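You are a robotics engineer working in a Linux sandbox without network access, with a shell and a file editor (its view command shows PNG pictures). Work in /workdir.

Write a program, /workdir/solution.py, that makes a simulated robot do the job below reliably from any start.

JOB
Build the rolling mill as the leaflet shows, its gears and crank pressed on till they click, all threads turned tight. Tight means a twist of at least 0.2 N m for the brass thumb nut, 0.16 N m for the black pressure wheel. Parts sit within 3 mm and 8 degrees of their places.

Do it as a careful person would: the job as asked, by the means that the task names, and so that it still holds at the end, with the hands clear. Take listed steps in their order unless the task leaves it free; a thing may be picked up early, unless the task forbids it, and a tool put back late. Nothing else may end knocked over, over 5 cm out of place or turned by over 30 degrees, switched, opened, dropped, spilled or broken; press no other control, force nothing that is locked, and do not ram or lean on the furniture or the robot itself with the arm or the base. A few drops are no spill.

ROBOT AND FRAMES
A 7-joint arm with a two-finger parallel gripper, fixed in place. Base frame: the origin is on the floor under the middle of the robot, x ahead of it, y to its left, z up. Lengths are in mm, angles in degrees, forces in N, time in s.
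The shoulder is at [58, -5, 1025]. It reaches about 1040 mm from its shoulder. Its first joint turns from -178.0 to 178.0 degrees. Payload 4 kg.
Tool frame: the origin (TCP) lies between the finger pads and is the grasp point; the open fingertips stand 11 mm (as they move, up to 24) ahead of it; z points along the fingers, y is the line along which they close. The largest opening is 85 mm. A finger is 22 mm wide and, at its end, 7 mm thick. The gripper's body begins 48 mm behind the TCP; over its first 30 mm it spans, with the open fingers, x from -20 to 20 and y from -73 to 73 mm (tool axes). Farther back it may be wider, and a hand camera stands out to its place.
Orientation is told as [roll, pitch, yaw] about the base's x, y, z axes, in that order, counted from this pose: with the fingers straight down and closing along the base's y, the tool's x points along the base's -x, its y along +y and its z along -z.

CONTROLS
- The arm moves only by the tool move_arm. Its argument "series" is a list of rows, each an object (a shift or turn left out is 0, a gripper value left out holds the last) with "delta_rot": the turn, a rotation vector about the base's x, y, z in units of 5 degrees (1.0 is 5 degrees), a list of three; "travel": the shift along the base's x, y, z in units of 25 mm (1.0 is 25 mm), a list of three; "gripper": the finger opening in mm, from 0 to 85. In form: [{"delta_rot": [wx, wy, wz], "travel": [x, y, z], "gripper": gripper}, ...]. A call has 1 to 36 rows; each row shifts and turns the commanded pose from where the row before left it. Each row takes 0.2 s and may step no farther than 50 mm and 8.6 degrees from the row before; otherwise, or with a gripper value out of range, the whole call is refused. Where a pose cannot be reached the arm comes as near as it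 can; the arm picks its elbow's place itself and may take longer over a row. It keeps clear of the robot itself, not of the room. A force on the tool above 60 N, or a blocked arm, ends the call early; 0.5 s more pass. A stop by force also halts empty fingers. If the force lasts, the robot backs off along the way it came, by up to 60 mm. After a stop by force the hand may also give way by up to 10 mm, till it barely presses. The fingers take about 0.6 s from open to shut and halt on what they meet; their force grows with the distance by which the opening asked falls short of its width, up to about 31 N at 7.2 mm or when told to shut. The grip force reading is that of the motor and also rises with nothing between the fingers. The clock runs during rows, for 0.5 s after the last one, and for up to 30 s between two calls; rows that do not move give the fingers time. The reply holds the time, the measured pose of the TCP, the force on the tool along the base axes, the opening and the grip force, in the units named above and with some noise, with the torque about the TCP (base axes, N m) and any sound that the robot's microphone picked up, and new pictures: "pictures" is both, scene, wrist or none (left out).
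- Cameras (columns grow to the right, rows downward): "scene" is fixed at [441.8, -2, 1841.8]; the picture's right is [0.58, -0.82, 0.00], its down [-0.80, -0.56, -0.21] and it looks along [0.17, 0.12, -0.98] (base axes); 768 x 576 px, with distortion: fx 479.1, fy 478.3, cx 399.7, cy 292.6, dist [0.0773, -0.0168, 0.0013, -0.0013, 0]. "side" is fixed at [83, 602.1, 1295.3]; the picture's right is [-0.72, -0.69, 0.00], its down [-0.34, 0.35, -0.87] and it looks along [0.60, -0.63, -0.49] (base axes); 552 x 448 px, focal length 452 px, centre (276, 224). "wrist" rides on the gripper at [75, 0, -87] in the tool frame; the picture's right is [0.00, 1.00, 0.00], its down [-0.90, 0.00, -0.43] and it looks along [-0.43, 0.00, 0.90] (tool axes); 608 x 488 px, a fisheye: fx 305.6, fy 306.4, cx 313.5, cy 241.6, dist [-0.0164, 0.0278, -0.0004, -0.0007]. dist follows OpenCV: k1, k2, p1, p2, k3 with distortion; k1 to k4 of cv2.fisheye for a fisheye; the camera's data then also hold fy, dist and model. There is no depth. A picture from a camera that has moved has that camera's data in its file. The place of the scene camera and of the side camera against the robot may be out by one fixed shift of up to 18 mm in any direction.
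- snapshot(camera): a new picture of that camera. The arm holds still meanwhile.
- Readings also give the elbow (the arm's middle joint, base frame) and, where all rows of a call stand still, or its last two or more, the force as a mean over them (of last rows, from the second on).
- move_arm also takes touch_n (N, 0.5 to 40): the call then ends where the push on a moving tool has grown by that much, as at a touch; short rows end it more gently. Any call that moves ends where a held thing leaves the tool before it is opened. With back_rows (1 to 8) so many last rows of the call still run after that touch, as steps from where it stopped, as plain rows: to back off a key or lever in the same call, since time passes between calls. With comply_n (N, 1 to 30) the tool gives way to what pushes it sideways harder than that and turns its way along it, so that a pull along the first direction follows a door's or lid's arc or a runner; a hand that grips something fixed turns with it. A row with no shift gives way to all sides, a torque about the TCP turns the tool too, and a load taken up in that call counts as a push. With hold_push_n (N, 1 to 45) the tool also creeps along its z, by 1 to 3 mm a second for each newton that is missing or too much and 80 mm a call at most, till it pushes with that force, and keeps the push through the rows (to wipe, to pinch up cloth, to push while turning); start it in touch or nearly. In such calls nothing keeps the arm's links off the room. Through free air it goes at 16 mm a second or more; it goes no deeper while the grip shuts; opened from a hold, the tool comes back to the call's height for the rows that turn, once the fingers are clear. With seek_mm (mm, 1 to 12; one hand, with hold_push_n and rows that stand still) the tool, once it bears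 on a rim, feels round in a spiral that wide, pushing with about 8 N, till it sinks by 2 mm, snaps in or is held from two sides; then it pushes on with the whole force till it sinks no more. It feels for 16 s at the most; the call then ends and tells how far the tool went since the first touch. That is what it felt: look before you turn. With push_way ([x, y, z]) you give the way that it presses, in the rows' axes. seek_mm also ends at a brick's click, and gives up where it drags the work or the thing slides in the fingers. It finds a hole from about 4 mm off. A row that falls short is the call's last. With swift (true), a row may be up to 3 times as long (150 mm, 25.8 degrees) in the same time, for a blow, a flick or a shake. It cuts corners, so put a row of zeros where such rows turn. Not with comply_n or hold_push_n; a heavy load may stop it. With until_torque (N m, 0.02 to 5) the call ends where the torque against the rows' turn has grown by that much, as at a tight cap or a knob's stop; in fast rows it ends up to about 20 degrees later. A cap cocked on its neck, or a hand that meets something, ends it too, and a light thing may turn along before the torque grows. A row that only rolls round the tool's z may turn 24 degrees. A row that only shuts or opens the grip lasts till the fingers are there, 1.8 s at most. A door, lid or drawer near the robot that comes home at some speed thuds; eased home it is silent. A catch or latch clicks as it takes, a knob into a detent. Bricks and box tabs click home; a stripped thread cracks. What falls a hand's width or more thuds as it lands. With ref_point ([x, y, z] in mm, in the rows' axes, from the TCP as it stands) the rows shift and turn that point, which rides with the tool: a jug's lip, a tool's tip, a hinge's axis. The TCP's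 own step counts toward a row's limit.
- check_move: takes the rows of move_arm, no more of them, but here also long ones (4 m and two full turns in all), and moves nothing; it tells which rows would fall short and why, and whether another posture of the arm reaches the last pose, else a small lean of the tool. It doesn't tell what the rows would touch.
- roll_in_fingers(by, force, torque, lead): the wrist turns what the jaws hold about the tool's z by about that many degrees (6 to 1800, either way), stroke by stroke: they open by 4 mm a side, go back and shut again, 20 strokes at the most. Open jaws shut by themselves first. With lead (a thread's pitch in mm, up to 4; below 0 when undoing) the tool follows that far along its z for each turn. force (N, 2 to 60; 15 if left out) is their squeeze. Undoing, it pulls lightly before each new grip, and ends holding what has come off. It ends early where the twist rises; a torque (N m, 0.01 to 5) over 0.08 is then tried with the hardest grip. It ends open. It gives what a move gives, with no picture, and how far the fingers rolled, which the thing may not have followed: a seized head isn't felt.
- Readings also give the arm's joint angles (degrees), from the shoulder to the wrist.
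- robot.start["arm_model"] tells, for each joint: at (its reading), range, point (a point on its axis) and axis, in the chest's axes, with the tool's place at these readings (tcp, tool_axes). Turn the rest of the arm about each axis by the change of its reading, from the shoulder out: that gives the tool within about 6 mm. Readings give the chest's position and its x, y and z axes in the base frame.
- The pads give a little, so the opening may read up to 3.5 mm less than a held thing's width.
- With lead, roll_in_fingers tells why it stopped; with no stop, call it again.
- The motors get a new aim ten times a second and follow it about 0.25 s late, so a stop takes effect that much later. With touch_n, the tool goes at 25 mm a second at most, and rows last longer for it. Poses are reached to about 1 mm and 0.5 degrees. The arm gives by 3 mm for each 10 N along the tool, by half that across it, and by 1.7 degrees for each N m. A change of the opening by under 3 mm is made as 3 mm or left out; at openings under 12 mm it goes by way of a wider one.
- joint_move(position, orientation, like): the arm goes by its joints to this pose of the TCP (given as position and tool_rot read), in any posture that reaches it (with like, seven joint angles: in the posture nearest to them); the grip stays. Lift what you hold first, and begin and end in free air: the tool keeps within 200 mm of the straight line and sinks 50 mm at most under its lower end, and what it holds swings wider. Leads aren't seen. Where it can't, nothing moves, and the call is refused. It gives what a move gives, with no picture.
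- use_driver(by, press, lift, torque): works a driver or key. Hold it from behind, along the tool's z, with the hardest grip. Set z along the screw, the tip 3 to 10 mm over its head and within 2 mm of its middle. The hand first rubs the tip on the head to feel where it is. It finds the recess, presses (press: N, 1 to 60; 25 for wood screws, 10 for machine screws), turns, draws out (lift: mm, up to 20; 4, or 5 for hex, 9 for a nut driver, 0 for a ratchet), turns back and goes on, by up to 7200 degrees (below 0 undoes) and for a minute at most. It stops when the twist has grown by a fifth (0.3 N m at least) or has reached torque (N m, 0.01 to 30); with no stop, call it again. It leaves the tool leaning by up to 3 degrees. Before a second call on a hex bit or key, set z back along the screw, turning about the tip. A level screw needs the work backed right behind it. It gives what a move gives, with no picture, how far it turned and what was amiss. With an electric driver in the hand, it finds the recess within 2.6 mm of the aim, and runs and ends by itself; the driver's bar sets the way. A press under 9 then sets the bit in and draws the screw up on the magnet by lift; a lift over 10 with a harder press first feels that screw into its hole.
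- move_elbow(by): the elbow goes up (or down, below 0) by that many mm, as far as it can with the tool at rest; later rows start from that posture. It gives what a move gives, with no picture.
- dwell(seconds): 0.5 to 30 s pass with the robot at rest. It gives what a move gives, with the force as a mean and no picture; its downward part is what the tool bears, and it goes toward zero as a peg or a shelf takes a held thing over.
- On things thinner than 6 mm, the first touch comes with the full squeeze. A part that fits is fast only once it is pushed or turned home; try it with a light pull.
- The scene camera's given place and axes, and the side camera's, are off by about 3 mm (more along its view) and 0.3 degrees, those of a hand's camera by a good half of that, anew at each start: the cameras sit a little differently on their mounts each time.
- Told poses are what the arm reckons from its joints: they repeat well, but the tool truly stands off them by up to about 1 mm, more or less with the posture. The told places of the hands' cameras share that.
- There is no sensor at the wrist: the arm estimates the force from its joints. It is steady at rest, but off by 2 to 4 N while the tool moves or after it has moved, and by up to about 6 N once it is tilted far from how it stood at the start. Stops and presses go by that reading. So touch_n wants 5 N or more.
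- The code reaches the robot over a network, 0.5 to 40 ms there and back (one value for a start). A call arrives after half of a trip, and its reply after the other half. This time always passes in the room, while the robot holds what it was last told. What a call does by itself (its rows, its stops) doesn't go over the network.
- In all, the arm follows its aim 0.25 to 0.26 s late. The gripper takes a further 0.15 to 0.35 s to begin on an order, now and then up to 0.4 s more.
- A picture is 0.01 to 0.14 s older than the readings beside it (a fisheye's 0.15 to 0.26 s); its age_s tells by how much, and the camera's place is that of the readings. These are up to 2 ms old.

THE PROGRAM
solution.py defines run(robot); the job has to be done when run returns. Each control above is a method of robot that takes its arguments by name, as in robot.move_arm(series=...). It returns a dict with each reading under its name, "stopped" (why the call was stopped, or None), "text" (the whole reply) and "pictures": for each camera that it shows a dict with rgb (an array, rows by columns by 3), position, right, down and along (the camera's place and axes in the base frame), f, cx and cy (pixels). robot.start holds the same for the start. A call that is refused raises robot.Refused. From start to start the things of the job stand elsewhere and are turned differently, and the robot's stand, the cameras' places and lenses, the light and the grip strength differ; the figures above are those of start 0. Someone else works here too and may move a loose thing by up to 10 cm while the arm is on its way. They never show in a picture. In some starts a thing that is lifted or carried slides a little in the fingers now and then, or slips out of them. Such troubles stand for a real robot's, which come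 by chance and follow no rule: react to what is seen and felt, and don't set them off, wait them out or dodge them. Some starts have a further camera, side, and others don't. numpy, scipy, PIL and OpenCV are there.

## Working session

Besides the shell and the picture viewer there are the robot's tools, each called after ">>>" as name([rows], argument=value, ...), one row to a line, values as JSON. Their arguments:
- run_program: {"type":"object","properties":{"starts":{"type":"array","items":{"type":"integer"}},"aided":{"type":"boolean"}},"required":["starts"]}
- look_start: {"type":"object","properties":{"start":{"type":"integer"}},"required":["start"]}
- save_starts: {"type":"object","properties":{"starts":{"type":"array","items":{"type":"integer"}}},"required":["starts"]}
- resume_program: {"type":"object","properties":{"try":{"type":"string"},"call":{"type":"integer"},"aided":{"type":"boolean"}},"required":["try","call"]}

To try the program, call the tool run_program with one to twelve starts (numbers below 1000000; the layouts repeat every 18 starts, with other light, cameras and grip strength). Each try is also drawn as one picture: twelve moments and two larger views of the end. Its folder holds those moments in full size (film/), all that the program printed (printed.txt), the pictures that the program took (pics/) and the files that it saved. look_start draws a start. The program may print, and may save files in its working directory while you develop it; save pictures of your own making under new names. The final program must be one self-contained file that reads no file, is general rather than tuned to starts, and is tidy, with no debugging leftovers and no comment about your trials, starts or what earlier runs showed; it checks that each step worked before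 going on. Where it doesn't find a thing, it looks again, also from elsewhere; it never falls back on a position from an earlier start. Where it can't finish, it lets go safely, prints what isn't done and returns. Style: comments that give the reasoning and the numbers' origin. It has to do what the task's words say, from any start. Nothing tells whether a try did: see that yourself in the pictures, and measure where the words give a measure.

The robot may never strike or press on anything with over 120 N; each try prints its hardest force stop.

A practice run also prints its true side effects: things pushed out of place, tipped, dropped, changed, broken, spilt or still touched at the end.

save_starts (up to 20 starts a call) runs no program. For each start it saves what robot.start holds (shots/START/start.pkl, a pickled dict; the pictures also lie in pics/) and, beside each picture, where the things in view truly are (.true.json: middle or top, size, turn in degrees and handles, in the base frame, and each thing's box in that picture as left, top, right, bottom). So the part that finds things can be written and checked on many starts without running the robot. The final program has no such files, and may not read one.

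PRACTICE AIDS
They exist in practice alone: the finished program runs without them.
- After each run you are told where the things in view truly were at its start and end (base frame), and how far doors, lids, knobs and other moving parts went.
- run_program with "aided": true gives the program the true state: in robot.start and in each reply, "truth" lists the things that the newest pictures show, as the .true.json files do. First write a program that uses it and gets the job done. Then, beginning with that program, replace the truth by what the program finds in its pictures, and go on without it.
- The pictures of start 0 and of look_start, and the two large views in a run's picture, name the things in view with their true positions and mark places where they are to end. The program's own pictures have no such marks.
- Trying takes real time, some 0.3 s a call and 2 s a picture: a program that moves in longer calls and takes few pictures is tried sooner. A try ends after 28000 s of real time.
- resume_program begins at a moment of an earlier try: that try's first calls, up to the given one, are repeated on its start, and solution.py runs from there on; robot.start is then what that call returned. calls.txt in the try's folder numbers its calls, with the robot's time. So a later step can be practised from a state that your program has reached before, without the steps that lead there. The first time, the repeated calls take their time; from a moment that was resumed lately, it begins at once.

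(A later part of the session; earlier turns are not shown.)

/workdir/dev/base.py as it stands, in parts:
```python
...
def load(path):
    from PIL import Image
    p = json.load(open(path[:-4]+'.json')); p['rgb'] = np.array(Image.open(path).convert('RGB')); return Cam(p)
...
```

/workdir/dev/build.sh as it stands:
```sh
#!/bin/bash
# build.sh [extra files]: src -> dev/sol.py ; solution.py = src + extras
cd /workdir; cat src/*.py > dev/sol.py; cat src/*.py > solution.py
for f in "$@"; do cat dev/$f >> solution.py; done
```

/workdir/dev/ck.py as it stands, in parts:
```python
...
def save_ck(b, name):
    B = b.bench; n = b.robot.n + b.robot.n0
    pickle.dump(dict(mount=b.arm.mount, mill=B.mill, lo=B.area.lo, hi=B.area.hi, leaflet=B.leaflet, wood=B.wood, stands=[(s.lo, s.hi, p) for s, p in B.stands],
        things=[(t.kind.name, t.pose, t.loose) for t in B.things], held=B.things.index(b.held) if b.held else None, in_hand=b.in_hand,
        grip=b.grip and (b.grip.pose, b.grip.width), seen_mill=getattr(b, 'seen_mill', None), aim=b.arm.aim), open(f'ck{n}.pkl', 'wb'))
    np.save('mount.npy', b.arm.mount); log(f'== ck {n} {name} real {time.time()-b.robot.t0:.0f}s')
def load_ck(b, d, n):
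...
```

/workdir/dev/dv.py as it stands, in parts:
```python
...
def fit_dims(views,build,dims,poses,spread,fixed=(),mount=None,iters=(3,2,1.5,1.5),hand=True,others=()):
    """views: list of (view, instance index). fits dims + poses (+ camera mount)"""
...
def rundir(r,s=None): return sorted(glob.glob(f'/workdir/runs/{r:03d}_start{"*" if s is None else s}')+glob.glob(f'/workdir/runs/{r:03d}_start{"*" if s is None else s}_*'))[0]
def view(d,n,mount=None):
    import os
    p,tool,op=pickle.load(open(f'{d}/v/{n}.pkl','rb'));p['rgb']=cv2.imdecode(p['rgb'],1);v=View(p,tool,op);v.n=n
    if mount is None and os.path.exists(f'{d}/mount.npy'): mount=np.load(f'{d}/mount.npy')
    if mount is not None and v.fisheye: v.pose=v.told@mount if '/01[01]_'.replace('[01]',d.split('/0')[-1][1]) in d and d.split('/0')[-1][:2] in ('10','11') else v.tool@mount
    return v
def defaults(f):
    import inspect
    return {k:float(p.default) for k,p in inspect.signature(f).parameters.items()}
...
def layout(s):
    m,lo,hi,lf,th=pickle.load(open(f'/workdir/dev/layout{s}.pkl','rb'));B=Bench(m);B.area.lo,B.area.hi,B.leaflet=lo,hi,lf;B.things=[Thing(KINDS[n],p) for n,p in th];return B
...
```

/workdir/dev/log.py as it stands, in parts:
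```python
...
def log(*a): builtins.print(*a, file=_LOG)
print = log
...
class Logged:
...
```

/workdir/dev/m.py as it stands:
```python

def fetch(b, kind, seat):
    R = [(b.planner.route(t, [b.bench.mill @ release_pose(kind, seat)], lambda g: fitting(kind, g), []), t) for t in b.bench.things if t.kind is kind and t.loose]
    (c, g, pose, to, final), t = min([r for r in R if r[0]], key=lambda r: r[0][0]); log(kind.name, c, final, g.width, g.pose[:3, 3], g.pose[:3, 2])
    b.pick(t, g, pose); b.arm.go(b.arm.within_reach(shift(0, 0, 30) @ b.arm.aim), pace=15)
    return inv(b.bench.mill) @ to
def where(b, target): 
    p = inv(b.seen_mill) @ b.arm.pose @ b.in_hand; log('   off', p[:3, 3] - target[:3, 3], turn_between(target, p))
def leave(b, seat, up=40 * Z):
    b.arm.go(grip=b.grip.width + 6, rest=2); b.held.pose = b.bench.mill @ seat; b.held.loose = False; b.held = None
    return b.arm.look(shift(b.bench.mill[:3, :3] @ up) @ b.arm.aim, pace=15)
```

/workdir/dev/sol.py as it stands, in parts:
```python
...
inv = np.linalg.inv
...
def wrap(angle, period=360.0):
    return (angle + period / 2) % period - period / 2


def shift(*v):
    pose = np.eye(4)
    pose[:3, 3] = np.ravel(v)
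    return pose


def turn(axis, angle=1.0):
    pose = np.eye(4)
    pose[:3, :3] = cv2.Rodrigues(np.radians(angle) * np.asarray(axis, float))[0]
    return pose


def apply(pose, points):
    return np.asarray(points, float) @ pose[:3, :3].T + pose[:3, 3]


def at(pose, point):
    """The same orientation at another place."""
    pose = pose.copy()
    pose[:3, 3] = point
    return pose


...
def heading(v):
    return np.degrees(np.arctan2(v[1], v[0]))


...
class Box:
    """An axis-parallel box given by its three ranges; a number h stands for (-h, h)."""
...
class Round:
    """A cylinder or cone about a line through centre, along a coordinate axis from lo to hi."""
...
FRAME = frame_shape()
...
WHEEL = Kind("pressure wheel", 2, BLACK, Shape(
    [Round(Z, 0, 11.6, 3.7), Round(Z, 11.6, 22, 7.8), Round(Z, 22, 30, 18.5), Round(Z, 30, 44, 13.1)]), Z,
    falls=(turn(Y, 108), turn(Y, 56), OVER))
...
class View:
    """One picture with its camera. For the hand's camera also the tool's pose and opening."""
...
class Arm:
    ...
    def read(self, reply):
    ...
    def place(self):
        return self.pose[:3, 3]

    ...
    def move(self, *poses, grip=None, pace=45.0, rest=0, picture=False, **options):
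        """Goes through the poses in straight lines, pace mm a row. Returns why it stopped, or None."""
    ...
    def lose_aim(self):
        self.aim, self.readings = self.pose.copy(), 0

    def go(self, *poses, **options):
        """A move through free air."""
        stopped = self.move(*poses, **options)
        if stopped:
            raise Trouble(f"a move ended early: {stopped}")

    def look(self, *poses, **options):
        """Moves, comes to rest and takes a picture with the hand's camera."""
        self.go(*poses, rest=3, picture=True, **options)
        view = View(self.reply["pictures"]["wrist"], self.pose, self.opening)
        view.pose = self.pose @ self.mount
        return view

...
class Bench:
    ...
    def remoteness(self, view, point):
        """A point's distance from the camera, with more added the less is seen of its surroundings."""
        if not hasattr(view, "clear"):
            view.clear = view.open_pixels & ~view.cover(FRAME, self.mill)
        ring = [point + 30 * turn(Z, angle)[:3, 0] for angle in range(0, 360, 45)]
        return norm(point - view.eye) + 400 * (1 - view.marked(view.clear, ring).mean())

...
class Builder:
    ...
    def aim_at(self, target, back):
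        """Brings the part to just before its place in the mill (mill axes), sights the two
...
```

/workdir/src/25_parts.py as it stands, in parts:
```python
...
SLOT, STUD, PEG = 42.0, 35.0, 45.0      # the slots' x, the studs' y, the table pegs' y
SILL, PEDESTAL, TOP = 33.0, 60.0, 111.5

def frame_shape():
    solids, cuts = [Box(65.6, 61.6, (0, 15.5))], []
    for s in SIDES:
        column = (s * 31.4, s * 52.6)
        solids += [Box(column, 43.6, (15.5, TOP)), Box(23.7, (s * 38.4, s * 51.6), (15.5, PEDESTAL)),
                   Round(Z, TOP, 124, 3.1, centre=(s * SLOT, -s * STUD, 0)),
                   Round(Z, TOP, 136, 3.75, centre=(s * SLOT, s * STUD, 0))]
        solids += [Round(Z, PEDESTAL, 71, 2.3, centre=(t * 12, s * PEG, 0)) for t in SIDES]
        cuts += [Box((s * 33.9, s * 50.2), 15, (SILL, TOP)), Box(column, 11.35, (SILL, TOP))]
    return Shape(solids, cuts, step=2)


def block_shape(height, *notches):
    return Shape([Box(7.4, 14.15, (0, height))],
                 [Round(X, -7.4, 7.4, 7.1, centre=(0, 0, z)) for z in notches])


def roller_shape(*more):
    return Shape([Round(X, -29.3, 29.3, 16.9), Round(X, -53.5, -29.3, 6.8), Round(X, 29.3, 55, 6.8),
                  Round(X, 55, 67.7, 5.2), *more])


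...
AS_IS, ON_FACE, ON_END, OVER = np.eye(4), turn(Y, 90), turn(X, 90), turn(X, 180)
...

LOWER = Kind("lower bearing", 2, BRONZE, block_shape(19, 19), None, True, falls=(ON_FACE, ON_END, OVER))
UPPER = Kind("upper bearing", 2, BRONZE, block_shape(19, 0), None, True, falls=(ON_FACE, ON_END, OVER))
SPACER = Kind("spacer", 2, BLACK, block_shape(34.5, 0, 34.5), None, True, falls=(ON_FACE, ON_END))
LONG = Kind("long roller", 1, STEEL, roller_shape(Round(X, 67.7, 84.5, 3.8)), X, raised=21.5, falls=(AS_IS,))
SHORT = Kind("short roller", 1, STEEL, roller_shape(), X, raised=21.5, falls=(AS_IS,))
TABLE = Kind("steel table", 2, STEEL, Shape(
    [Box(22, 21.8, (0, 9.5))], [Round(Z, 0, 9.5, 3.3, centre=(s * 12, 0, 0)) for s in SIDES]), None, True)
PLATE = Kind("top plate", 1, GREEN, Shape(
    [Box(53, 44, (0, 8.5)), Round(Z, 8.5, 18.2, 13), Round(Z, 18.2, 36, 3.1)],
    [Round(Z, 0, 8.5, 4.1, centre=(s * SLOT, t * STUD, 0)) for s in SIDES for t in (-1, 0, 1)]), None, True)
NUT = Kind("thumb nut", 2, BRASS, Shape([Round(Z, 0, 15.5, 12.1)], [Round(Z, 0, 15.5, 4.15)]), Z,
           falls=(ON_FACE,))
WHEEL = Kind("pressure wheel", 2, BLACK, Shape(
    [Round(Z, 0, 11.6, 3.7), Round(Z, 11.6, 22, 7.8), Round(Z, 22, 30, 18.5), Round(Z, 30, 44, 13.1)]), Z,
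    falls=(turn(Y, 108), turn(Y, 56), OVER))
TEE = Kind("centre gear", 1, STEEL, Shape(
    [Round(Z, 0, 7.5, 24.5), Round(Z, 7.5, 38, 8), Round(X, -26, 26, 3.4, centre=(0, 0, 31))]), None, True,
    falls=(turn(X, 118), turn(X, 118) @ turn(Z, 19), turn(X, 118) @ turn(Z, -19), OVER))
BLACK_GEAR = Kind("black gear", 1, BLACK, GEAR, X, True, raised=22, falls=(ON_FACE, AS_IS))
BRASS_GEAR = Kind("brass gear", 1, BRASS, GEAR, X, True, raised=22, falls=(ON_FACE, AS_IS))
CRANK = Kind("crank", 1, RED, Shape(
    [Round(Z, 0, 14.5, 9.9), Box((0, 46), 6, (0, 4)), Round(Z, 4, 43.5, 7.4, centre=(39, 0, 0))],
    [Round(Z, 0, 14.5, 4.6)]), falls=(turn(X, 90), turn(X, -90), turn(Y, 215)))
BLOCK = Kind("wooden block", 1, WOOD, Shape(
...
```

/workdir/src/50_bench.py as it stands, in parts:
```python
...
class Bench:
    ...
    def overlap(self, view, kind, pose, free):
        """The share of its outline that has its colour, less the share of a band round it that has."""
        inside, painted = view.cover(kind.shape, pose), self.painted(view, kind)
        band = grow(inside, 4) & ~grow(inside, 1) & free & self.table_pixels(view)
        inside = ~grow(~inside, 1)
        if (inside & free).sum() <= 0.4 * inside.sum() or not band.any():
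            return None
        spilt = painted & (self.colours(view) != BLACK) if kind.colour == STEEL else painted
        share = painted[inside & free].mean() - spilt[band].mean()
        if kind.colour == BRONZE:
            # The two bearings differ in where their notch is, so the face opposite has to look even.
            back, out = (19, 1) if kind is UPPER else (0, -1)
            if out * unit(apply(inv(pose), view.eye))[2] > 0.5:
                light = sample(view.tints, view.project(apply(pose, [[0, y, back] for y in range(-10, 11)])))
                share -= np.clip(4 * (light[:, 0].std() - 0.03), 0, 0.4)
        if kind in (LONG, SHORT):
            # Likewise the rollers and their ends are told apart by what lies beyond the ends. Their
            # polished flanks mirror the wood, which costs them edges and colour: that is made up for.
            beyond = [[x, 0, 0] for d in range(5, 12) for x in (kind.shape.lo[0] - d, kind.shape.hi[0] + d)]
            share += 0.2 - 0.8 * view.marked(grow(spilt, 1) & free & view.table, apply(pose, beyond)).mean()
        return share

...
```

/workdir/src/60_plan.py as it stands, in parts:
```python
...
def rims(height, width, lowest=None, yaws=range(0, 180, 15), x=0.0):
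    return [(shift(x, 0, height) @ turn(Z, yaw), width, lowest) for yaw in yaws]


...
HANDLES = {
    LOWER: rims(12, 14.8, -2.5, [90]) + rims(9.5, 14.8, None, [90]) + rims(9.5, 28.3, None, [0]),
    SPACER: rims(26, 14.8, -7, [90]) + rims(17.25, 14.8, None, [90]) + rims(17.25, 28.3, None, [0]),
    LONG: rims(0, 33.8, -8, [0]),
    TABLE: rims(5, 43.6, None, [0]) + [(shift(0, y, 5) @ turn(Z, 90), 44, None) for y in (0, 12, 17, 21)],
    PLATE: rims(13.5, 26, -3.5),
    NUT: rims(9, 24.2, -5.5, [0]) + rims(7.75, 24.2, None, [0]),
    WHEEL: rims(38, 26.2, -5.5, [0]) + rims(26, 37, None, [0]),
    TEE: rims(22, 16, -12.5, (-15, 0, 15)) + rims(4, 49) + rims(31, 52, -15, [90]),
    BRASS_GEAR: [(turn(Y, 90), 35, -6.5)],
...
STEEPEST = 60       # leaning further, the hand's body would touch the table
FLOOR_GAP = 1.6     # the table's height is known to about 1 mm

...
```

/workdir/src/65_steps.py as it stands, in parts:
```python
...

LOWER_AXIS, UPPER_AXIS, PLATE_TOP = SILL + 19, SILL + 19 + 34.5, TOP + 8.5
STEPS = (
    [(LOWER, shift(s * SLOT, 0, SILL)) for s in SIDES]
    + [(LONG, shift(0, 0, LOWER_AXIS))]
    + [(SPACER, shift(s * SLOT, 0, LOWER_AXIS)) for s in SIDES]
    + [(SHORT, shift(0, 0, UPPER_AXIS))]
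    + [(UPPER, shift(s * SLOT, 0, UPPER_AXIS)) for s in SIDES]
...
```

View /workdir/pics/a.png

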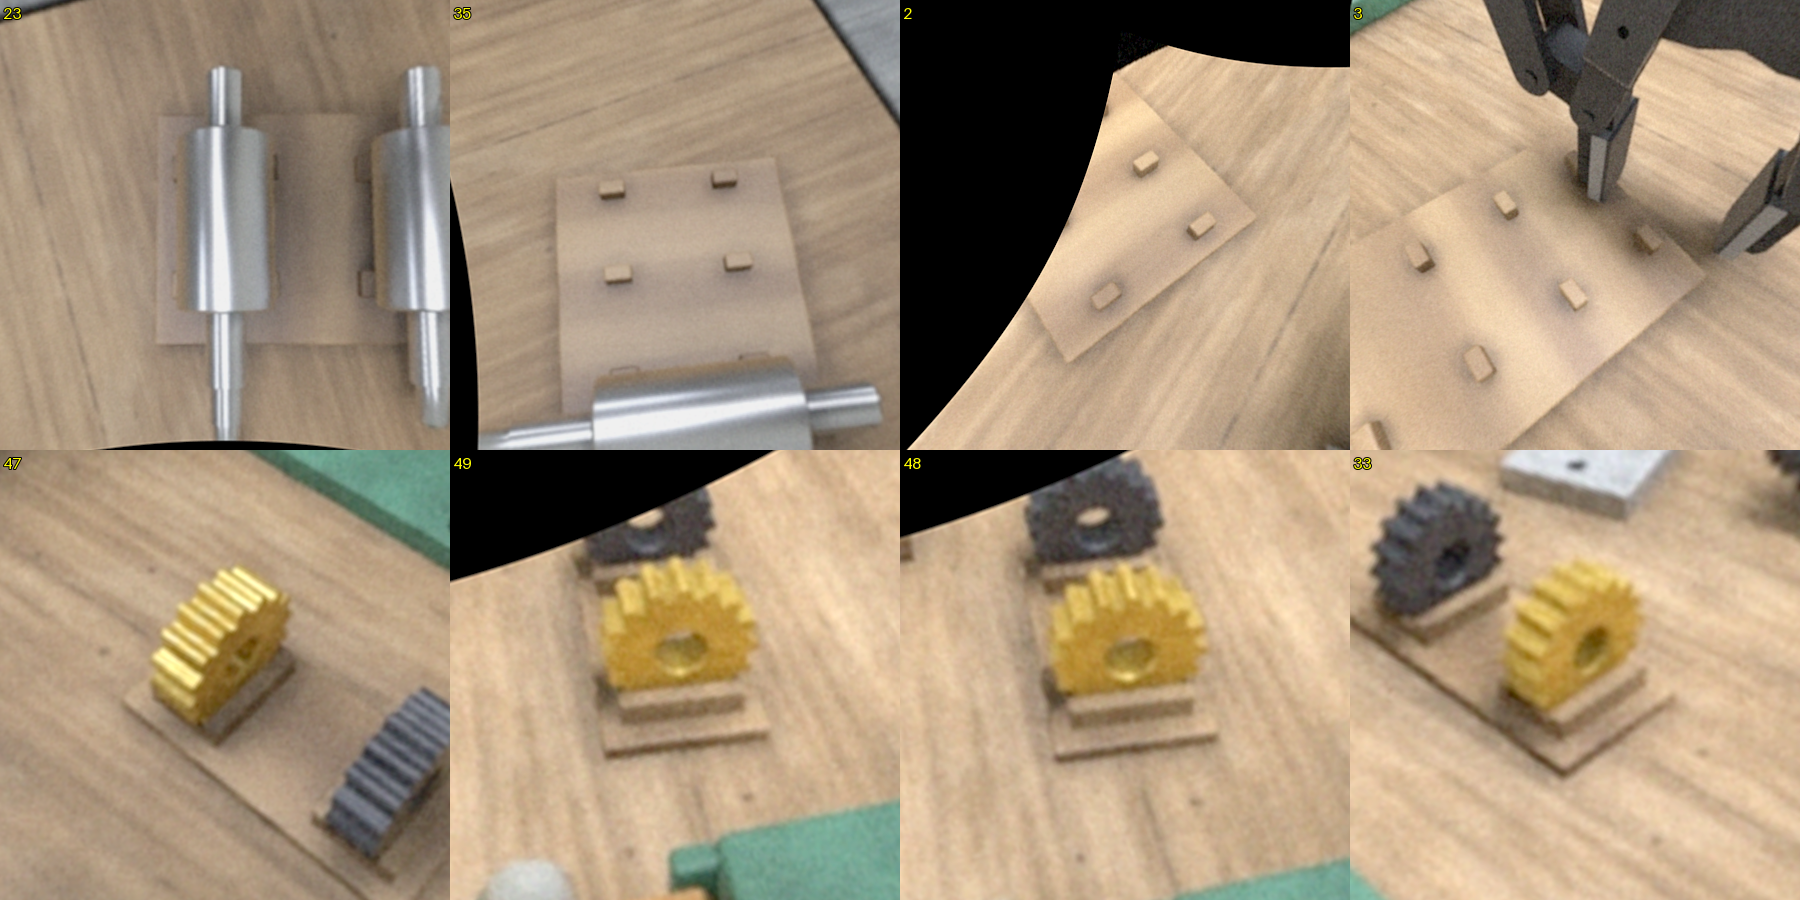

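```bash
cd /workdir/dev; cat dims.py; grep -n "view\|^== ck\|^steel\|^seen\|^hand\|^frame" ../runs/012_start14/log.txt | cut -c1-110 | sed -n '15,200p' | awk -F: '{ $1=""; printf "%s |", $0} END{print ""}' | sed 's/== ck/\n== ck/g'
```

```text
from dv import *
def frame(bu=65.8,bv=62,bh=12,ui=31.4,uo=52.6,vo=43.7,vs=14.9,vl=11.4,li=33.8,lo=50.2,top=109.5,sill=30.7,pu=23.7,pi=38.4,po=51.5,ph=58,du=42,dv=35,dr=3.2,dh=122.6,sr=3.9,sh=134,gu=12,gv=45,gr=2.3,gh=69.5):
    S=[Box(bu,bv,(0,bh))];C=[]
    for s in (-1,1):
        S+=[Box((s*ui,s*uo),vo,(bh,top)),Box(pu,(s*pi,s*po),(bh,ph))]
        C+=[Box((s*li,s*lo),vs,(sill,top)),Box((s*ui,s*uo),vl,(sill,top))]
        S+=[Round(Z,top,dh-1.5,dr,centre=(s*du,-s*dv,0)),Round(Z,dh-1.5,dh,dr,dr-.7,centre=(s*du,-s*dv,0)),Round(Z,top,sh-1,sr,centre=(s*du,s*dv,0)),Round(Z,sh-1,sh,sr,sr-.6,centre=(s*du,s*dv,0))]
        for t in (-1,1): S+=[Round(Z,ph,gh-1,gr,centre=(t*gu,s*gv,0)),Round(Z,gh-1,gh,gr,gr-.6,centre=(t*gu,s*gv,0))]
    return Shape(S,C,step=2)
def low(t=7,l=14,h=16,r=7): return Shape([Box(t,l,(0,h))],[Round(X,-t,t,r,centre=(0,0,h))],1)
def up(t=7,l=14,h=16,r=7): return Shape([Box(t,l,(0,h))],[Round(X,-t,t,r)],1)
def sp(t=7,l=14,h=32,r=7): return Shape([Box(t,l,(0,h))],[Round(X,-t,t,r),Round(X,-t,t,r,centre=(0,0,h))],1)
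def longr(R=16,b=29,a=52,r1=6,x1=56,r2=5,x2=70,r3=4,x3=87): return Shape([Round(X,-b,b,R),Round(X,-a,-b,r1),Round(X,b,x1,r1),Round(X,x1,x2,r2),Round(X,x2,x3,r3)],step=1)
def shortr(R=16,b=29,a=52,r1=6,x1=56,r2=5,x2=72): return Shape([Round(X,-b,b,R),Round(X,-a,-b,r1),Round(X,b,x1,r1),Round(X,x1,x2,r2)],step=1)
def tab(a=22,b=22,h=10,r=3.3,g=12,o=0): return Shape([Box(a,(o-b,o+b),(0,h))],[Round(Z,0,h,r,centre=(s*g,0,0)) for s in (-1,1)],1)
def plate(a=52,b=44,h=8,r1=4,r2=4.6,r3=4,du=42,dv=35,wu=42,br=12,bh=18,pr=3,ph=32): return Shape([Box(a,b,(0,h)),Round(Z,h,bh,br),Round(Z,bh,ph,pr)],[Round(Z,0,h,r,centre=(s*u,s*v,0)) for s in (-1,1) for r,u,v in ((r1,du,-dv),(r2,du,dv),(r3,wu,0))],1)
def nut(R=12,h=14,r=4.2): return Shape([Round(Z,0,h,R)],[Round(Z,0,h,r)],1)
def wheel(sr=4,sh=11,nr=7,nh=22,gr=17,gh=30,kr=12.5,kh=44): return Shape([Round(Z,0,sh,sr),Round(Z,sh,nh,nr),Round(Z,nh,gh,gr),Round(Z,gh,kh,kr)],step=1)
def tee(R=22,h=8,r=7,H=40,br=3.5,bl=24,bh=34): return Shape([Round(Z,0,h,R),Round(Z,h,H,r),Round(X,-bl,bl,br,centre=(0,0,bh))],step=1)
def crank(R=9.5,h=13,r=4.5,w=5,t=5,l=41,L=36,hr=7,hr2=6,hh=42): return Shape([Round(Z,0,h,R),Box((0,l),w,(0,t)),Round(Z,t,t+8,hr2,hr,centre=(L,0,0)),Round(Z,t+8,hh-6,hr,centre=(L,0,0)),Round(Z,hh-6,hh,hr,hr2,centre=(L,0,0))],[Round(Z,0,h,r)],1)
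def gear(R=17,t=6,r=5.5): return Shape([Round(X,-t,t,R)],[Round(X,-t,t,r)],1)
def wood(a=52,b=17,h=18,r=4.5,g=30): return Shape([Box(a,b,(0,h))],[Round(Z,2,h,r,centre=(s*g,0,0)) for s in (-1,1)],1.5)
def search(vs,sh,c,yaws,rng=8,st=4,pre=np.eye(4)):
    best=[]
    for y in yaws:
        p=shift(c)@turn(Z,y)@pre;rows=[visible_edges(v,sh,p)[::2] for v in vs]
        for dx in np.arange(-rng,rng+1,st):
            for dy in np.arange(-rng,rng+1,st):
                q=shift(dx,dy,0)@p
                best.append((sum(nearest_edges(v,*edge_pixels(v,r,inv(v.pose)@q),3)[1].mean() for v,r in zip(vs,rows) if len(r)),q))
    best.sort(key=lambda b:-b[0])
    return max((fit_pose(vs,sh,q,[5,5,.01,0,0,5],reaches=(6,4,3,2)) for _,q in best[:8]),key=lambda r:r[1])[0]
 
== ck 15 0 lower bearing real 62s |   view 15 | seen [0.05 0.12 0.  ] [0.52] 0.74 0.9992927864214993 |   view 16 | frame [ 0.19 -0.19  0.11] [-0.19] 0.73 | hand [ 0.98  0.44 -2.54 -0.05 -1.1   0.05] ray -2.77 perp -0.42 y 0.43 0.88 | 
== ck 22 hover real 88s |   view 17 |   view 18 | 
== ck 27 1 lower bearing real 105s |   view 19 | seen [ 0.27 -0.29  0.  ] [0.66] 0.74 0.9600694444444444 |   view 20 | frame [ 0.1  -0.04  0.07] [-0.04] 0.66 | hand [ 0.83 -0.04 -2.65 -0.04  1.15  0.02] ray -2.55 perp -0.90 y -0.04 0.77 | 
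== ck 34 hover real 123s |   view 21 |   view 22 | 
== ck 37 2 long roller real 131s |   view 23 | seen [-0.18  0.17  0.  ] [0.01] 0.44 1.0381610143284197 |   view 24 | frame [-0.1  -0.2   0.06] [-0.02] 0.59 | hand [ 0.87 -0.17 -2.17  0.    1.11  0.18] ray -2.57 perp -0.47 y -0.12 0.53 | 
== ck 44 hover real 148s |   view 25 |   view 26 | 
== ck 47 3 spacer real 157s |   view 27 | seen [-0.45  0.24  0.  ] [-0.76] 0.76 0.9921465968586387 |   view 28 | frame [-0.12 -0.33 -0.29] [-0.1] 0.73 | hand [ 3.17  0.62 -2.01  0.01  3.57 -0.03] ray -2.80 perp 0.69 y 0.63 0.68 | 
== ck 54 hover real 182s |   view 29 |   view 30 | 
== ck 57 4 spacer real 189s |   view 31 | seen [-0.07  0.17  0.  ] [0.33] 0.71 0.8802325581395349 |   view 32 | frame [ 0.12 -0.04 -0.09] [0.04] 0.66 | hand [-0.68  0.41  0.7  -0.06  1.45  0.05] ray 1.30 perp -0.46 y 0.39 0.59 | 
== ck 64 hover real 213s |   view 33 |   view 34 | 
== ck 67 5 short roller real 221s |   view 35 | seen [-0.04  0.05  0.  ] [-0.3] 0.55 1.0451078295973653 |   view 36 | frame [-0.32  0.03 -0.03] [0.41] 0.61 | hand [-0.03  0.42 -0.97 -0.01 -1.31  0.11] ray -0.67 perp -0.46 y 0.43 0.46 | 
== ck 74 hover real 240s |   view 37 |   view 38 | 
== ck 77 6 upper bearing real 249s |   view 39 | seen [-0.12 -0.26  0.  ] [0.46] 0.84 0.9909525805331291 |   view 40 | frame [-0.1   0.09  0.5 ] [-0.11] 0.71 | hand [ 0.36 -0.46 -1.48 -0.05 -1.93  0.04] ray -1.60 perp -0.24 y -0.46 0.81 | 
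== ck 84 hover real 271s |   view 41 |   view 42 | 
== ck 87 7 upper bearing real 280s |   view 43 | seen [ 0.01 -0.07  0.  ] [-0.3] 0.74 0.9882400551057876 |   view 44 | frame [0.12 0.02 0.04] [-0.01] 0.64 | hand [ 0.27 -0.63 -2.32  0.05 -1.89 -0.04] ray -2.26 perp -0.79 y -0.62 0.83 | 
== ck 94 hover real 298s |   view 45 |   view 46 | 
== ck 97 8 steel table real 305s | steel table 4.79828195057031 True 44 [-0.   20.72 24.74] [-0.   -0.09 -1.  ] |   view 47 | seen [-0.48  0.3   0.  ] [-0.02] 0.96 1.0 |   view 48 | frame [-0.07 -0.51 -0.07] [-0.] 0.64 | hand [ 0.33  0.15 -0.26 -0.07  0.42 -0.07] ray -0.37 perp 0.14 y 0.15 0.81 | 
== ck 104 hover real 325s |   view 49 |   view 50 | 
== ck 107 9 steel table real 332s | steel table 5.652913518467235 True 44 [ 0.  22.6 25.9] [-0.   -0.26 -0.97] |   view 51 | seen [0.57 0.27 0.  ] [-0.23] 0.89 0.9861319966583124 |
```

```bash
cd /workdir/dev; cat > q.py <<'E'
from dv import *
import dims as D
d=rundir(12);c=pickle.load(open(d+'/ck15.pkl','rb'));M=c['mill'].copy();M[2,3]=739.9
vs=[view(d,n) for n in list(range(3,24))+[26]]
for v in vs: v.told=v.pose
dd=defaults(D.frame);dd.update(bh=16.4,top=112.4,sill=34,ph=61,dh=125,sh=137,gh=72)
fit_dims([(v,0) for v in vs],D.frame,dd,[M],[1,1,0,0,0,1],mount=np.zeros(6))
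fit_dims([(v,0) for v in vs],D.frame,dd,[M],[1,1,0,0,0,1])
allv=[view(d,n) for n in range(3,52)]
B=layout(14)
def f(name,build,last,**k):
    P=[p.copy() for n,p,_ in c['things'] if n==name]
    for p in P: p[2,3]-=1.02
    V=[(v,i) for i,p in enumerate(P) for v in allv if v.n<=last and B.remoteness(v,p[:3,3])<330]
    print(name,[(v.n,i) for v,i in V]);dd=defaults(build);dd.update(k)
    fit_dims(V,build,dd,P,[1,1,int(build in(D.gear,D.longr,D.shortr)),0,0,int(build not in (D.nut,D.wheel))],others=[(FRAME,c['mill'])])
f('top plate',D.plate,60,a=53,h=9,br=13,bh=19,ph=36)
f('thumb nut',D.nut,60,h=16)
f('pressure wheel',D.wheel,60,sh=12,nr=7.8,gr=18,kr=13)
f('centre gear',D.tee,60,R=24,r=8,H=39,bl=26,bh=32)
f('crank',D.crank,60,h=15,L=39,l=46,hh=44,w=6)
f('brass gear',D.gear,60)
f('black gear',D.gear,60)
f('steel table',D.tab,47)
E
python q.py
```

```text
bu=65.49, bv=61.56, bh=14.62(±0.2), ui=31.34, uo=52.62, vo=43.58, vs=15.12, vl=11.47, li=33.68, lo=50.30, top=110.36, sill=31.59(±0.2), pu=23.57, pi=38.48, po=51.68, ph=59.11, du=42.01, dv=34.95, dr=3.04, dh=123.37, sr=3.69, sh=135.19, gu=12.01, gv=44.95, gr=2.35, gh=69.84 | score 0.68 rms 0.42
  pose [546.3  203.33 739.9 ] yaw -45.03 [0. 0. 1.]
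  mount [-0.3  -1.42  1.93 -0.11  0.05  0.03]
bu=65.50, bv=61.56, bh=14.62, ui=31.34, uo=52.62, vo=43.58, vs=15.12, vl=11.47, li=33.68, lo=50.30, top=110.37, sill=31.60(±0.2), pu=23.58, pi=38.48, po=51.68, ph=59.11, du=42.01, dv=34.96, dr=3.04, dh=123.38, sr=3.68, sh=135.22, gu=12.01, gv=44.95, gr=2.35, gh=69.84 | score 0.68 rms 0.42
  pose [546.3  203.33 739.9 ] yaw -45.03 [0. 0. 1.]
top plate [(5, 0), (6, 0), (16, 0), (17, 0), (20, 0), (21, 0), (22, 0), (28, 0), (29, 0), (32, 0), (33, 0), (34, 0), (40, 0), (41, 0), (44, 0), (45, 0), (46, 0), (47, 0), (48, 0), (49, 0), (50, 0)]
a=53.06, b=44.00, h=9.47, r1=3.95, r2=3.94, r3=4.00, du=42.19, dv=35.09, wu=42.10, br=12.89, bh=19.29, pr=3.33, ph=36.67 | score 0.85 rms 0.35
  pose [715.09 142.28 739.9 ] yaw 131.25 [0. 0. 1.]
thumb nut [(15, 0), (19, 0), (23, 0), (31, 0), (39, 0), (43, 0), (49, 0), (5, 1), (16, 1), (17, 1), (18, 1), (20, 1), (21, 1), (22, 1), (27, 1), (28, 1), (29, 1), (30, 1), (40, 1), (41, 1), (42, 1), (44, 1), (45, 1), (46, 1)]
R=12.16, h=16.88, r=3.83 | score 0.81 rms 0.36
  pose [286.46 280.29 739.9 ] yaw 0.03 [0. 0. 1.]
  pose [526.52 359.44 739.9 ] yaw 0.20 [0. 0. 1.]
pressure wheel [(6, 0), (24, 0), (25, 0), (26, 0), (36, 0), (37, 0), (38, 0), (43, 0), (43, 1), (47, 1)]
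sr=3.71(±0.3), sh=13.04(±0.5), nr=7.23(±0.7), nh=24.08(±0.2), gr=18.31, gh=30.63, kr=12.16, kh=45.92 | score 0.62 rms 0.50
  pose [550.15  82.61 739.9 ] yaw 4.27 [0. 0. 1.]
  pose [561.72 -36.59 739.9 ] yaw 5.74 [0. 0. 1.]
centre gear []Traceback (most recent call last):
  File "/workdir/dev/q.py", line 20, in <module>
    f('centre gear',D.tee,60,R=24,r=8,H=39,bl=26,bh=32)
    ~^^^^^^^^^^^^^^^^^^^^^^^^^^^^^^^^^^^^^^^^^^^^^^^^^^
  File "/workdir/dev/q.py", line 16, in f
    fit_dims(V,build,dd,P,[1,1,int(build in(D.gear,D.longr,D.shortr)),0,0,int(build not in (D.nut,D.wheel))],others=[(FRAME,c['mill'])])
    ~~~~~~~~^^^^^^^^^^^^^^^^^^^^^^^^^^^^^^^^^^^^^^^^^^^^^^^^^^^^^^^^^^^^^^^^^^^^^^^^^^^^^^^^^^^^^^^^^^^^^^^^^^^^^^^^^^^^^^^^^^^^^^^^^^^^
  File "/workdir/dev/dv.py", line 55, in fit_dims
    J=np.vstack(J);r=np.hstack(r);w=np.hstack(w);s=np.zeros(N)
    return _nx.concatenate(arrs, 0, dtype=dtype, casting=casting)
           ~~~~~~~~~~~~~~~^^^^^^^^^^^^^^^^^^^^^^^^^^^^^^^^^^^^^^^
ValueError: need at least one array to concatenate
```

```bash
cd /workdir; python - <<'E'
import re
p='src/25_parts.py';s=open(p).read()
s=s.replace("SILL, PEDESTAL, TOP = 33.0, 60.0, 111.5","SILL, PEDESTAL, TOP = 33.8, 60.8, 112.0")
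s=s.replace("[Box(65.6, 61.6, (0, 15.5))]","[Box(65.5, 61.6, (1, 16.2))]").replace("(15.5, TOP)","(16.2, TOP)").replace("(15.5, PEDESTAL)","(16.2, PEDESTAL)")
s=s.replace("TOP, 124, 3.1","TOP, 124.7, 3.05").replace("TOP, 136, 3.75","TOP, 136.7, 3.7").replace("PEDESTAL, 71, 2.3","PEDESTAL, 71.3, 2.3")
s=s.replace("(s * 33.9, s * 50.2), 15,","(s * 33.7, s * 50.3), 15.1,").replace("11.35","11.45")
s=s.replace("Box(7.4, 14.15, (0, height))","Box(7.5, 14.4, (0, height))").replace("Round(X, -7.4, 7.4, 7.1","Round(X, -7.5, 7.5, 7.2")
s=s.replace("block_shape(19, 19)","block_shape(20, 20)").replace("block_shape(19, 0)","block_shape(20, 0)").replace("block_shape(34.5, 0, 34.5)","block_shape(35, 0, 35)")
s=s.replace("Round(X, -29.3, 29.3, 16.9), Round(X, -53.5,","Round(X, -29.3, 29.3, 17), Round(X, -54,").replace("67.7, 5.2","68, 5.2").replace("67.7, 84.5","68, 85.5")
s=s.replace("raised=21.5","raised=22")
s=s.replace("Box(22, 21.8, (0, 9.5))], [Round(Z, 0, 9.5,","Box(22, 21.9, (0, 10))], [Round(Z, 0, 10,")
s=s.replace("(0, 8.5)), Round(Z, 8.5, 18.2, 13), Round(Z, 18.2, 36, 3.1)","(0, 9)), Round(Z, 9, 18.8, 13), Round(Z, 18.8, 36, 3.2)").replace("Round(Z, 0, 8.5, 4.1","Round(Z, 0, 9, 4.1")
s=s.replace("Round(Z, 0, 15.5, 12.1)], [Round(Z, 0, 15.5, 4.15)","Round(Z, 0, 16, 12.2)], [Round(Z, 0, 16, 4)")
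s=s.replace("Round(Z, 0, 11.6, 3.7), Round(Z, 11.6, 22, 7.8), Round(Z, 22, 30, 18.5), Round(Z, 30, 44, 13.1)","Round(Z, 0, 12, 3.7), Round(Z, 12, 22.5, 7.6), Round(Z, 22.5, 30, 18.3), Round(Z, 30, 44.4, 12.8)")
s=s.replace("Round(Z, 0, 7.5, 24.5), Round(Z, 7.5, 38, 8), Round(X, -26, 26, 3.4, centre=(0, 0, 31))","Round(Z, 0, 8, 24.5), Round(Z, 8, 38.7, 8), Round(X, -26, 26, 3.4, centre=(0, 0, 31.6))")
s=s.replace("raised=22, falls=(ON_FACE, AS_IS)","raised=22.5, falls=(ON_FACE, AS_IS)")
s=s.replace("Round(Z, 0, 14.5, 9.9), Box((0, 46), 6, (0, 4)), Round(Z, 4, 43.5,","Round(Z, 0, 15, 9.9), Box((0, 46), 6, (0, 4.6)), Round(Z, 4.6, 44,").replace("Round(Z, 0, 14.5, 4.6)","Round(Z, 0, 15, 4.6)")
open(p,'w').write(s)
p='src/50_bench.py';s=open(p).read();s=s.replace("(19, 1) if kind","(20, 1) if kind");open(p,'w').write(s)
p='src/60_plan.py';s=open(p).read()
s=s.replace("rims(12, 14.8, -2.5, [90]) + rims(9.5, 14.8, None, [90]) + rims(9.5, 28.3, None, [0])","rims(12.5, 15, -2.5, [90]) + rims(10, 15, None, [90]) + rims(10, 28.8, None, [0])")
s=s.replace("rims(26, 14.8, -7, [90]) + rims(17.25, 14.8, None, [90]) + rims(17.25, 28.3, None, [0])","rims(26, 15, -7, [90]) + rims(17.5, 15, None, [90]) + rims(17.5, 28.8, None, [0])")
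s=s.replace("rims(0, 33.8,","rims(0, 34,").replace("rims(5, 43.6,","rims(5, 43.8,").replace("rims(13.5, 26, -3.5)","rims(14, 26, -4)").replace("24.2","24.4").replace("rims(7.75,","rims(8,")
s=s.replace("rims(38, 26.2, -5.5, [0]) + rims(26, 37,","rims(38, 25.6, -5.5, [0]) + rims(26, 36.6,").replace("rims(31, 52,","rims(31.6, 52,")
s=s.replace("FLOOR_GAP = 1.6     # the table's height is known to about 1 mm","FLOOR_GAP = 0.9     # the tool lands within about that of its aim")
open(p,'w').write(s)
p='src/65_steps.py';s=open(p).read()
s=s.replace("SILL + 19, SILL + 19 + 34.5, TOP + 8.5","SILL + 20, SILL + 20 + 35, TOP + 9").replace("11.6","12").replace("18.2","18.8")
open(p,'w').write(s)
E
cd dev; cat > e7.py <<'E'
def tr(b,*names):
    for t in b.arm.reply.get('truth') or []:
        if any(n in t['name'] for n in names): log('   TRUE',t['name'],apply(inv(b.bench.mill),t['centre']),t['size'],'yaw',round(wrap(t['yaw']-heading(b.bench.mill[:3,0]))),'tilt',t['tilt'])
def run(robot):
    robot=Logged(robot); b=Builder(robot); a=b.arm; load_ck(b,12,107)
    B=b.bench; B.mill[2,3]=B.level=739.9
    for t in B.things:
        if t.loose: t.pose[2,3]=B.level+t.kind.rests[0][2,3]
    for i,(kind,seat) in list(enumerate(STEPS))[9:12]:
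        save_ck(b,f'{i} {kind.name}')
        target=fetch(b,kind,seat)
        back={TABLE:15,PLATE:29,NUT:22}[kind]*Z
        tool=b.aim_at(target,back); tr(b,'nut')
        a.go(shift(back-2*Z)@tool,rest=2); where(b,target); save_ck(b,'hover')
        r=a.move(tool,touch_n=7,rest=2,picture=True); where(b,target); View(a.reply['pictures']['wrist'],a.pose,a.opening)
        if kind is NUT:
            tr(b,'nut'); save_ck(b,'on')
            for by in (360,360):
                a.read(robot.roll_in_fingers(by=by,lead=2,torque=0.3)); a.lose_aim(); a.look(); tr(b,'nut'); where(b,target); save_ck(b,'rolled')
            return
        if a.place[2]-tool[2,3]>3:
            a.move(rest=4,hold_push_n=8,seek_mm=3); where(b,target)
            a.move(at(a.aim,[*a.aim[:2,3],tool[2,3]]),touch_n=7,rest=2); where(b,target)
            if a.place[2]-tool[2,3]>3: return
        leave(b,seat)
E
./build.sh log.py ck.py m.py e7.py
```

```text
(no output)
```

>>> resume_program(try="012_start14", call=107, aided=true)

```text
start 14: the program ran to its end; ended at 374 s after 32 calls; force stops 0; side effects: none; picture: runs/014_start14/film.png
truly, at the start (base frame, mm): 
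truly, at the end (base frame, mm): black spacer block middle [517.0, 233.0, 811.0], turned -44.0 degrees; bronze bearing middle [577.0, 174.0, 839.0], turned -45.0 degrees; bronze bearing middle [517.0, 233.0, 784.0], turned -45.0 degrees; bronze bearing middle [517.0, 233.0, 839.0], turned -44.0 degrees; steel feed table middle [515.0, 172.0, 806.0], turned -45.0 degrees; long steel roll middle [558.0, 191.0, 794.0], turned 45.0 degrees; short steel roll middle [551.0, 199.0, 829.0], turned -134.0 degrees; green mill bridge middle [547.0, 203.0, 870.0], turned -45.0 degrees; silver handle wheel middle [687.0, -120.0, 759.0], turned 68.0 degrees; brass thumb nut middle [492.0, 208.0, 874.0], turned 67.0 degrees; brass thumb nut middle [527.0, 359.0, 748.0], turned 31.0 degrees; black pressure wheel middle [551.0, 82.0, 762.0], turned -161.0 degrees; black pressure wheel middle [562.0, -37.0, 762.0], turned -88.0 degrees; brass gear middle [643.0, 45.0, 762.0], turned 41.0 degrees; black gear middle [676.0, 8.0, 762.0], turned 41.0 degrees; red handled crank middle [894.0, 254.0, 762.0], turned 55.0 degrees
```

```bash
cd /workdir; cut -c1-330 runs/014*/log.txt | grep -v "way h\|view"
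```

```text
== ck 107 9 steel table real 0s
steel table 5.639495035298882 True 44 [ 0.   22.47 25.42] [-0.   -0.26 -0.97]
  #108 t260 move n20 pic g=53.0 p[874.2 -12.6 825.2] F[-0.4 0.4 0.0] T[0.1 -0.14 -0.02] o53.2 g0.0 j[-1 15 13 72 128] 
seen [ 0.5  -0.05  0.  ] [-0.09] 0.88 0.9829408877759747
  #109 t262 move n7 p[793.3 72.3 778.3] F[-0.5 -0.9 1.4] T[0.33 -0.14 0.08] o53.2 g0.1 j[2 40 12 64 118] 
  #110 t264 move n2 touch_n=8 p[793.4 72.2 765.0] F[-1.6 -0.8 0.6] T[0.24 -0.24 0.16] o53.2 g0.0 j[2 40 12 62 118] 
  #111 t266 move n2 g=0.0 p[793.4 72.2 765.3] F[-1.4 -0.7 0.6] T[0.25 -0.22 0.15] o44.0 g40.9 j[2 40 12 62 118] 
grip 0.0
  #112 t267 move n3 p[792.8 72.2 795.9] F[-0.2 -0.4 -2.0] T[0.11 0.04 0.04] o44.0 g40.4 j[1 39 12 66 119] 
  #113 t272 move n23 pic p[594.7 251.2 840.8] F[-0.9 -1.3 -2.5] T[0.19 -0.08 0.09] o44.0 g41.2 j[12 46 -5 88 22] 
frame [-0.1  -0.7   0.43] [0.05] 0.69
hand [-0.35  0.08 -0.91 -0.   -0.6   0.07] ray -0.54 perp -0.81 y 0.07 0.99
   TRUE brass thumb nut [-237.46 -129.2     8.1 ] [25.0, 25.0, 16.0] yaw 134 tilt 0
   TRUE brass thumb nut [-123.67   96.39    8.1 ] [25.0, 25.0, 16.0] yaw 76 tilt 0
  #114 t274 move n3 p[593.9 250.8 838.3] F[-0.9 -0.3 -1.9] T[0.14 -0.11 0.1] o44.0 g40.3 j[12 47 -5 87 22] 
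   off [ 0.11  0.54 13.08] [-0.    0.29  0.12]
== ck 114 hover real 19s
  #115 t275 move n3 pic touch_n=7 p[593.7 250.8 826.3] F[-0.9 -0.4 2.6] T[0.01 -0.04 0.32] o44.0 g40.7 j[12 48 -5 86 22] 
   off [-0.02  0.36  1.12] [-0.1   0.19  0.05]
  #116 t277 move n3 g=50.0 p[593.7 250.9 825.2] F[-0.7 -0.4 2.1] T[0.11 -0.09 0.3] o50.4 g0.0 j[12 48 -5 86 22] 
  #117 t278 move n6 pic p[593.5 250.6 865.2] F[0.9 -0.2 0.7] T[0.04 0.1 0.01] o50.4 g0.0 j[12 45 -5 91 22] 
== ck 117 10 top plate real 27s
top plate 4.893552608045243 True 26 [ 0.    0.   34.03] [ 0.  0. -1.]
  #118 t286 move n14 pic g=42.0 p[641.4 128.8 864.0] F[-0.6 -1.7 1.1] T[0.38 -0.15 0.03] o42.3 g0.1 j[17 68 -14 66 7] 
seen [-0.31  0.16  0.  ] [0.08] 0.81 0.9700207776788364
  #119 t288 move n5 p[714.7 142.4 803.8] F[-1.1 -0.4 -0.8] T[0.05 -0.26 0.12] o42.3 g0.1 j[16 47 -15 71 6] 
  #120 t290 move n2 touch_n=8 p[714.9 143.1 773.4] F[-0.5 -1.0 2.8] T[0.17 -0.17 0.23] o42.3 g0.1 j[15 49 -15 68 6] 
  #121 t291 move n2 g=0.0 p[714.9 143.0 773.6] F[-0.5 -0.9 2.9] T[0.27 -0.21 0.22] o25.5 g40.7 j[15 49 -15 68 6] 
grip -0.5
  #122 t292 move n3 p[714.5 142.9 803.1] F[0.8 -0.6 -3.7] T[0.07 0.06 -0.06] o25.5 g40.8 j[15 48 -14 71 6] 
  #123 t295 move n13 pic p[547.2 204.0 914.2] F[1.1 -2.0 -2.7] T[0.18 -0.01 0.04] o25.5 g41.5 j[16 81 -11 64 1] 
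frame [-0.11  0.04  0.33] [0.08] 0.6
hand [-0.2  -0.28 -0.63 -0.13  0.24  0.01] ray -0.35 perp -0.60 y -0.32 0.72
   TRUE brass thumb nut [-237.46 -129.2     8.1 ] [25.0, 25.0, 16.0] yaw 134 tilt 0
   TRUE brass thumb nut [-123.67   96.39    8.1 ] [25.0, 25.0, 16.0] yaw 76 tilt 0
  #124 t296 move n3 p[547.1 203.8 912.3] F[0.4 -2.0 -2.0] T[0.21 -0.03 0.03] o25.5 g40.6 j[16 81 -11 64 1] 
   off [ 0.2   0.42 27.32] [-0.14 -0.04 -0.35]
== ck 124 hover real 50s
  #125 t298 move n3 pic touch_n=7 p[547.0 203.4 885.9] F[-1.0 0.3 2.6] T[-0.12 -0.2 0.13] o25.5 g40.8 j[16 84 -11 60 1] 
   off [0.38 0.01 0.92] [-0.22  0.01 -0.35]
  #126 t300 move n3 g=32.0 p[546.8 203.3 885.9] F[-1.2 0.5 2.0] T[-0.14 -0.4 0.13] o31.9 g0.0 j[16 84 -11 60 1] 
  #127 t302 move n6 pic p[546.7 203.0 924.7] F[-1.4 -0.2 -1.6] T[0.06 -0.27 0.04] o31.9 g0.1 j[16 81 -10 65 1] 
== ck 127 11 thumb nut real 59s
thumb nut 4.301742423620952 True 24.4 [ 0.    0.   27.63] [ 0.  0. -1.]
  #128 t306 move n15 pic g=40.4 p[233.3 228.0 827.5] F[-1.3 2.0 2.2] T[-0.23 -0.24 0.21] o40.0 g0.0 j[4 133 -3 26 -4] 
seen [ 0.26 -0.36  0.  ] [-0.01] 0.84 0.9145666871542717
  #129 t308 move n5 p[287.5 280.6 785.0] F[-0.8 -1.0 0.7] T[0.28 -0.31 0.14] o40.0 g0.0 j[3 122 -4 25 -2] 
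  #130 t310 move n2 touch_n=8 p[286.6 279.8 767.2] F[1.5 -0.4 0.5] T[0.08 0.17 0.16] o40.0 g0.0 j[2 123 -4 22 -2] 
  #131 t311 move n2 g=0.0 p[286.6 279.9 767.2] F[1.4 -0.4 0.6] T[0.08 0.17 0.17] o24.9 g40.9 j[2 123 -4 22 -2] 
grip 0.5
  #132 t312 move n3 p[286.5 279.5 797.3] F[1.5 1.4 0.9] T[-0.28 0.05 -0.01] o24.9 g40.6 j[3 122 -3 27 -2] 
  #133 t315 move n12 pic p[492.0 207.5 910.1] F[-0.1 0.2 0.1] T[0.03 -0.14 0.15] o24.9 g40.5 j[10 92 -6 58 10] 
frame [ 0.24 -0.31 -0.42] [-0.05] 0.6
hand [-0.9   0.19 -0.28  0.05  0.33  0.  ] ray 0.30 perp -0.94 y 0.20 0.56
   TRUE brass thumb nut [-41.61 -35.11 151.1 ] [25.0, 25.0, 16.0] yaw 114 tilt 0
   TRUE brass thumb nut [-123.67   96.39    8.1 ] [25.0, 25.0, 16.0] yaw 76 tilt 0
  #134 t316 move n3 p[492.2 207.8 906.8] F[-0.2 0.2 0.1] T[0.03 -0.01 0.26] o24.9 g41.0 j[10 92 -6 57 10] 
   off [ 0.53  0.31 20.2 ] [ 0.19 -0.05  0.18]
== ck 134 hover real 78s
  #135 t318 move n3 pic touch_n=7 p[491.6 208.0 895.7] F[1.0 -1.2 2.1] T[0.09 0.22 0.24] o24.9 g40.8 j[9 93 -6 56 10] stopped in row 1: the force on the tool changed by as much as was asked; the commanded pose now lies on the row's line, as far along as the tool got
   off [-0.09 -0.01  9.1 ] [ 0.12  0.07 -0.22]
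   TRUE brass thumb nut [-41.61 -35.11 136.1 ] [25.0, 25.0, 16.0] yaw 113 tilt 0
   TRUE brass thumb nut [-123.67   96.39    8.1 ] [25.0, 25.0, 16.0] yaw 76 tilt 0
== ck 135 on real 81s
  #136 t340 roll by=360 lead=2 torque=0.3 p[492.1 208.1 894.1] F[-0.7 -0.9 0.8] T[0.07 -0.1 0.0] o37.5 g0.1 j[46 94 -30 61 -149] fingers rolled: 360.0 | strokes: 3
  #137 t341 move n4 pic p[492.1 208.1 894.0] F[-0.8 -0.8 0.8] T[0.1 -0.07 0.0] o37.5 g0.0 j[46 94 -30 61 -149] 
   TRUE brass thumb nut [-41.61 -35.11 135.1 ] [25.0, 25.0, 16.0] yaw 112 tilt 0
   TRUE brass thumb nut [-123.67   96.39    8.1 ] [25.0, 25.0, 16.0] yaw 76 tilt 0
   off [0.14 0.29 7.4 ] [ -0.04  -0.15 179.78]
== ck 137 rolled real 110s
  #138 t373 roll by=360 lead=2 torque=0.3 p[491.8 208.4 892.9] F[0.3 -0.2 1.8] T[0.12 0.07 0.11] o37.5 g0.0 j[42 94 -27 60 -152] fingers rolled: 360.0 | strokes: 3
  #139 t374 move n4 pic p[491.8 208.4 892.9] F[0.3 -0.2 1.8] T[0.13 0.07 0.1] o37.5 g0.1 j[42 94 -27 60 -152] 
   TRUE brass thumb nut [-41.61 -35.11 134.1 ] [25.0, 25.0, 16.0] yaw 112 tilt 0
   TRUE brass thumb nut [-123.67   96.39    8.1 ] [25.0, 25.0, 16.0] yaw 76 tilt 0
   off [-0.33  0.12  6.3 ] [  0.12   0.45 179.78]
== ck 139 rolled real 145s
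```

```bash
cd /workdir/dev; cat >> m.py <<'E'
def tr(b,*names):
    for t in b.arm.reply.get('truth') or []:
        p=apply(inv(b.bench.mill),t['centre'])
        if any(n in t['name'] for n in names) and p[2]>26: log('   TRUE',t['name'],p,t['size'],'yaw',round(wrap(t['yaw']-heading(b.bench.mill[:3,0]))),'tilt',t['tilt'],t['foot_top_z'])
E
cat > e7.py <<'E'
def run(robot):
    robot=Logged(robot); b=Builder(robot); a=b.arm; load_ck(b,14,139)
    B=b.bench
    # own strokes
    base=a.aim@turn(Z,-60); a.go(base); base=base@turn(Z,-120)
    def R(deg,dz=0,g=None):
        n=int(np.ceil(abs(deg)/23.9)); z=a.aim[:3,2]
        return [dict(delta_rot=(z*deg/n/5).tolist(),travel=(z*dz/n/25).tolist()) for _ in range(n)]
    for k in range(4):
        rows=R(-235)+[dict(gripper=22)]+R(235)+[dict(gripper=33)]+[dict(travel=[0,0,-0.8/25])]
        a.read(robot.move_arm(series=rows,pictures='wrist')); tr(b,'nut'); save_ck(b,'own')
    a.lose_aim(); a.go(a.aim@turn(Z,-100),a.aim@turn(Z,-200))
    a.read(robot.roll_in_fingers(by=1800,lead=1.25,torque=0.35)); a.lose_aim(); a.look(); tr(b,'nut'); save_ck(b,'rolled')
    leave(b,STEPS[11][1])
    for i,(kind,seat) in list(enumerate(STEPS))[13:14]:
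        save_ck(b,f'{i} {kind.name}')
        target=fetch(b,kind,seat)
        back={WHEEL:18,NUT:22}[kind]*Z
        tool=b.aim_at(target,back); tr(b,'pressure')
        a.go(shift(back-2*Z)@tool,rest=2); where(b,target); save_ck(b,'hover')
        r=a.move(tool,touch_n=7,rest=2,picture=True); where(b,target); View(a.reply['pictures']['wrist'],a.pose,a.opening)
        tr(b,'pressure'); save_ck(b,'on')
        for by in (720,1800):
            a.read(robot.roll_in_fingers(by=by,lead=1.25,torque=0.3)); a.lose_aim(); a.look(); tr(b,'pressure'); where(b,target); save_ck(b,'rolled')
E
./build.sh log.py ck.py m.py e7.py
```

```text
(no output)
```

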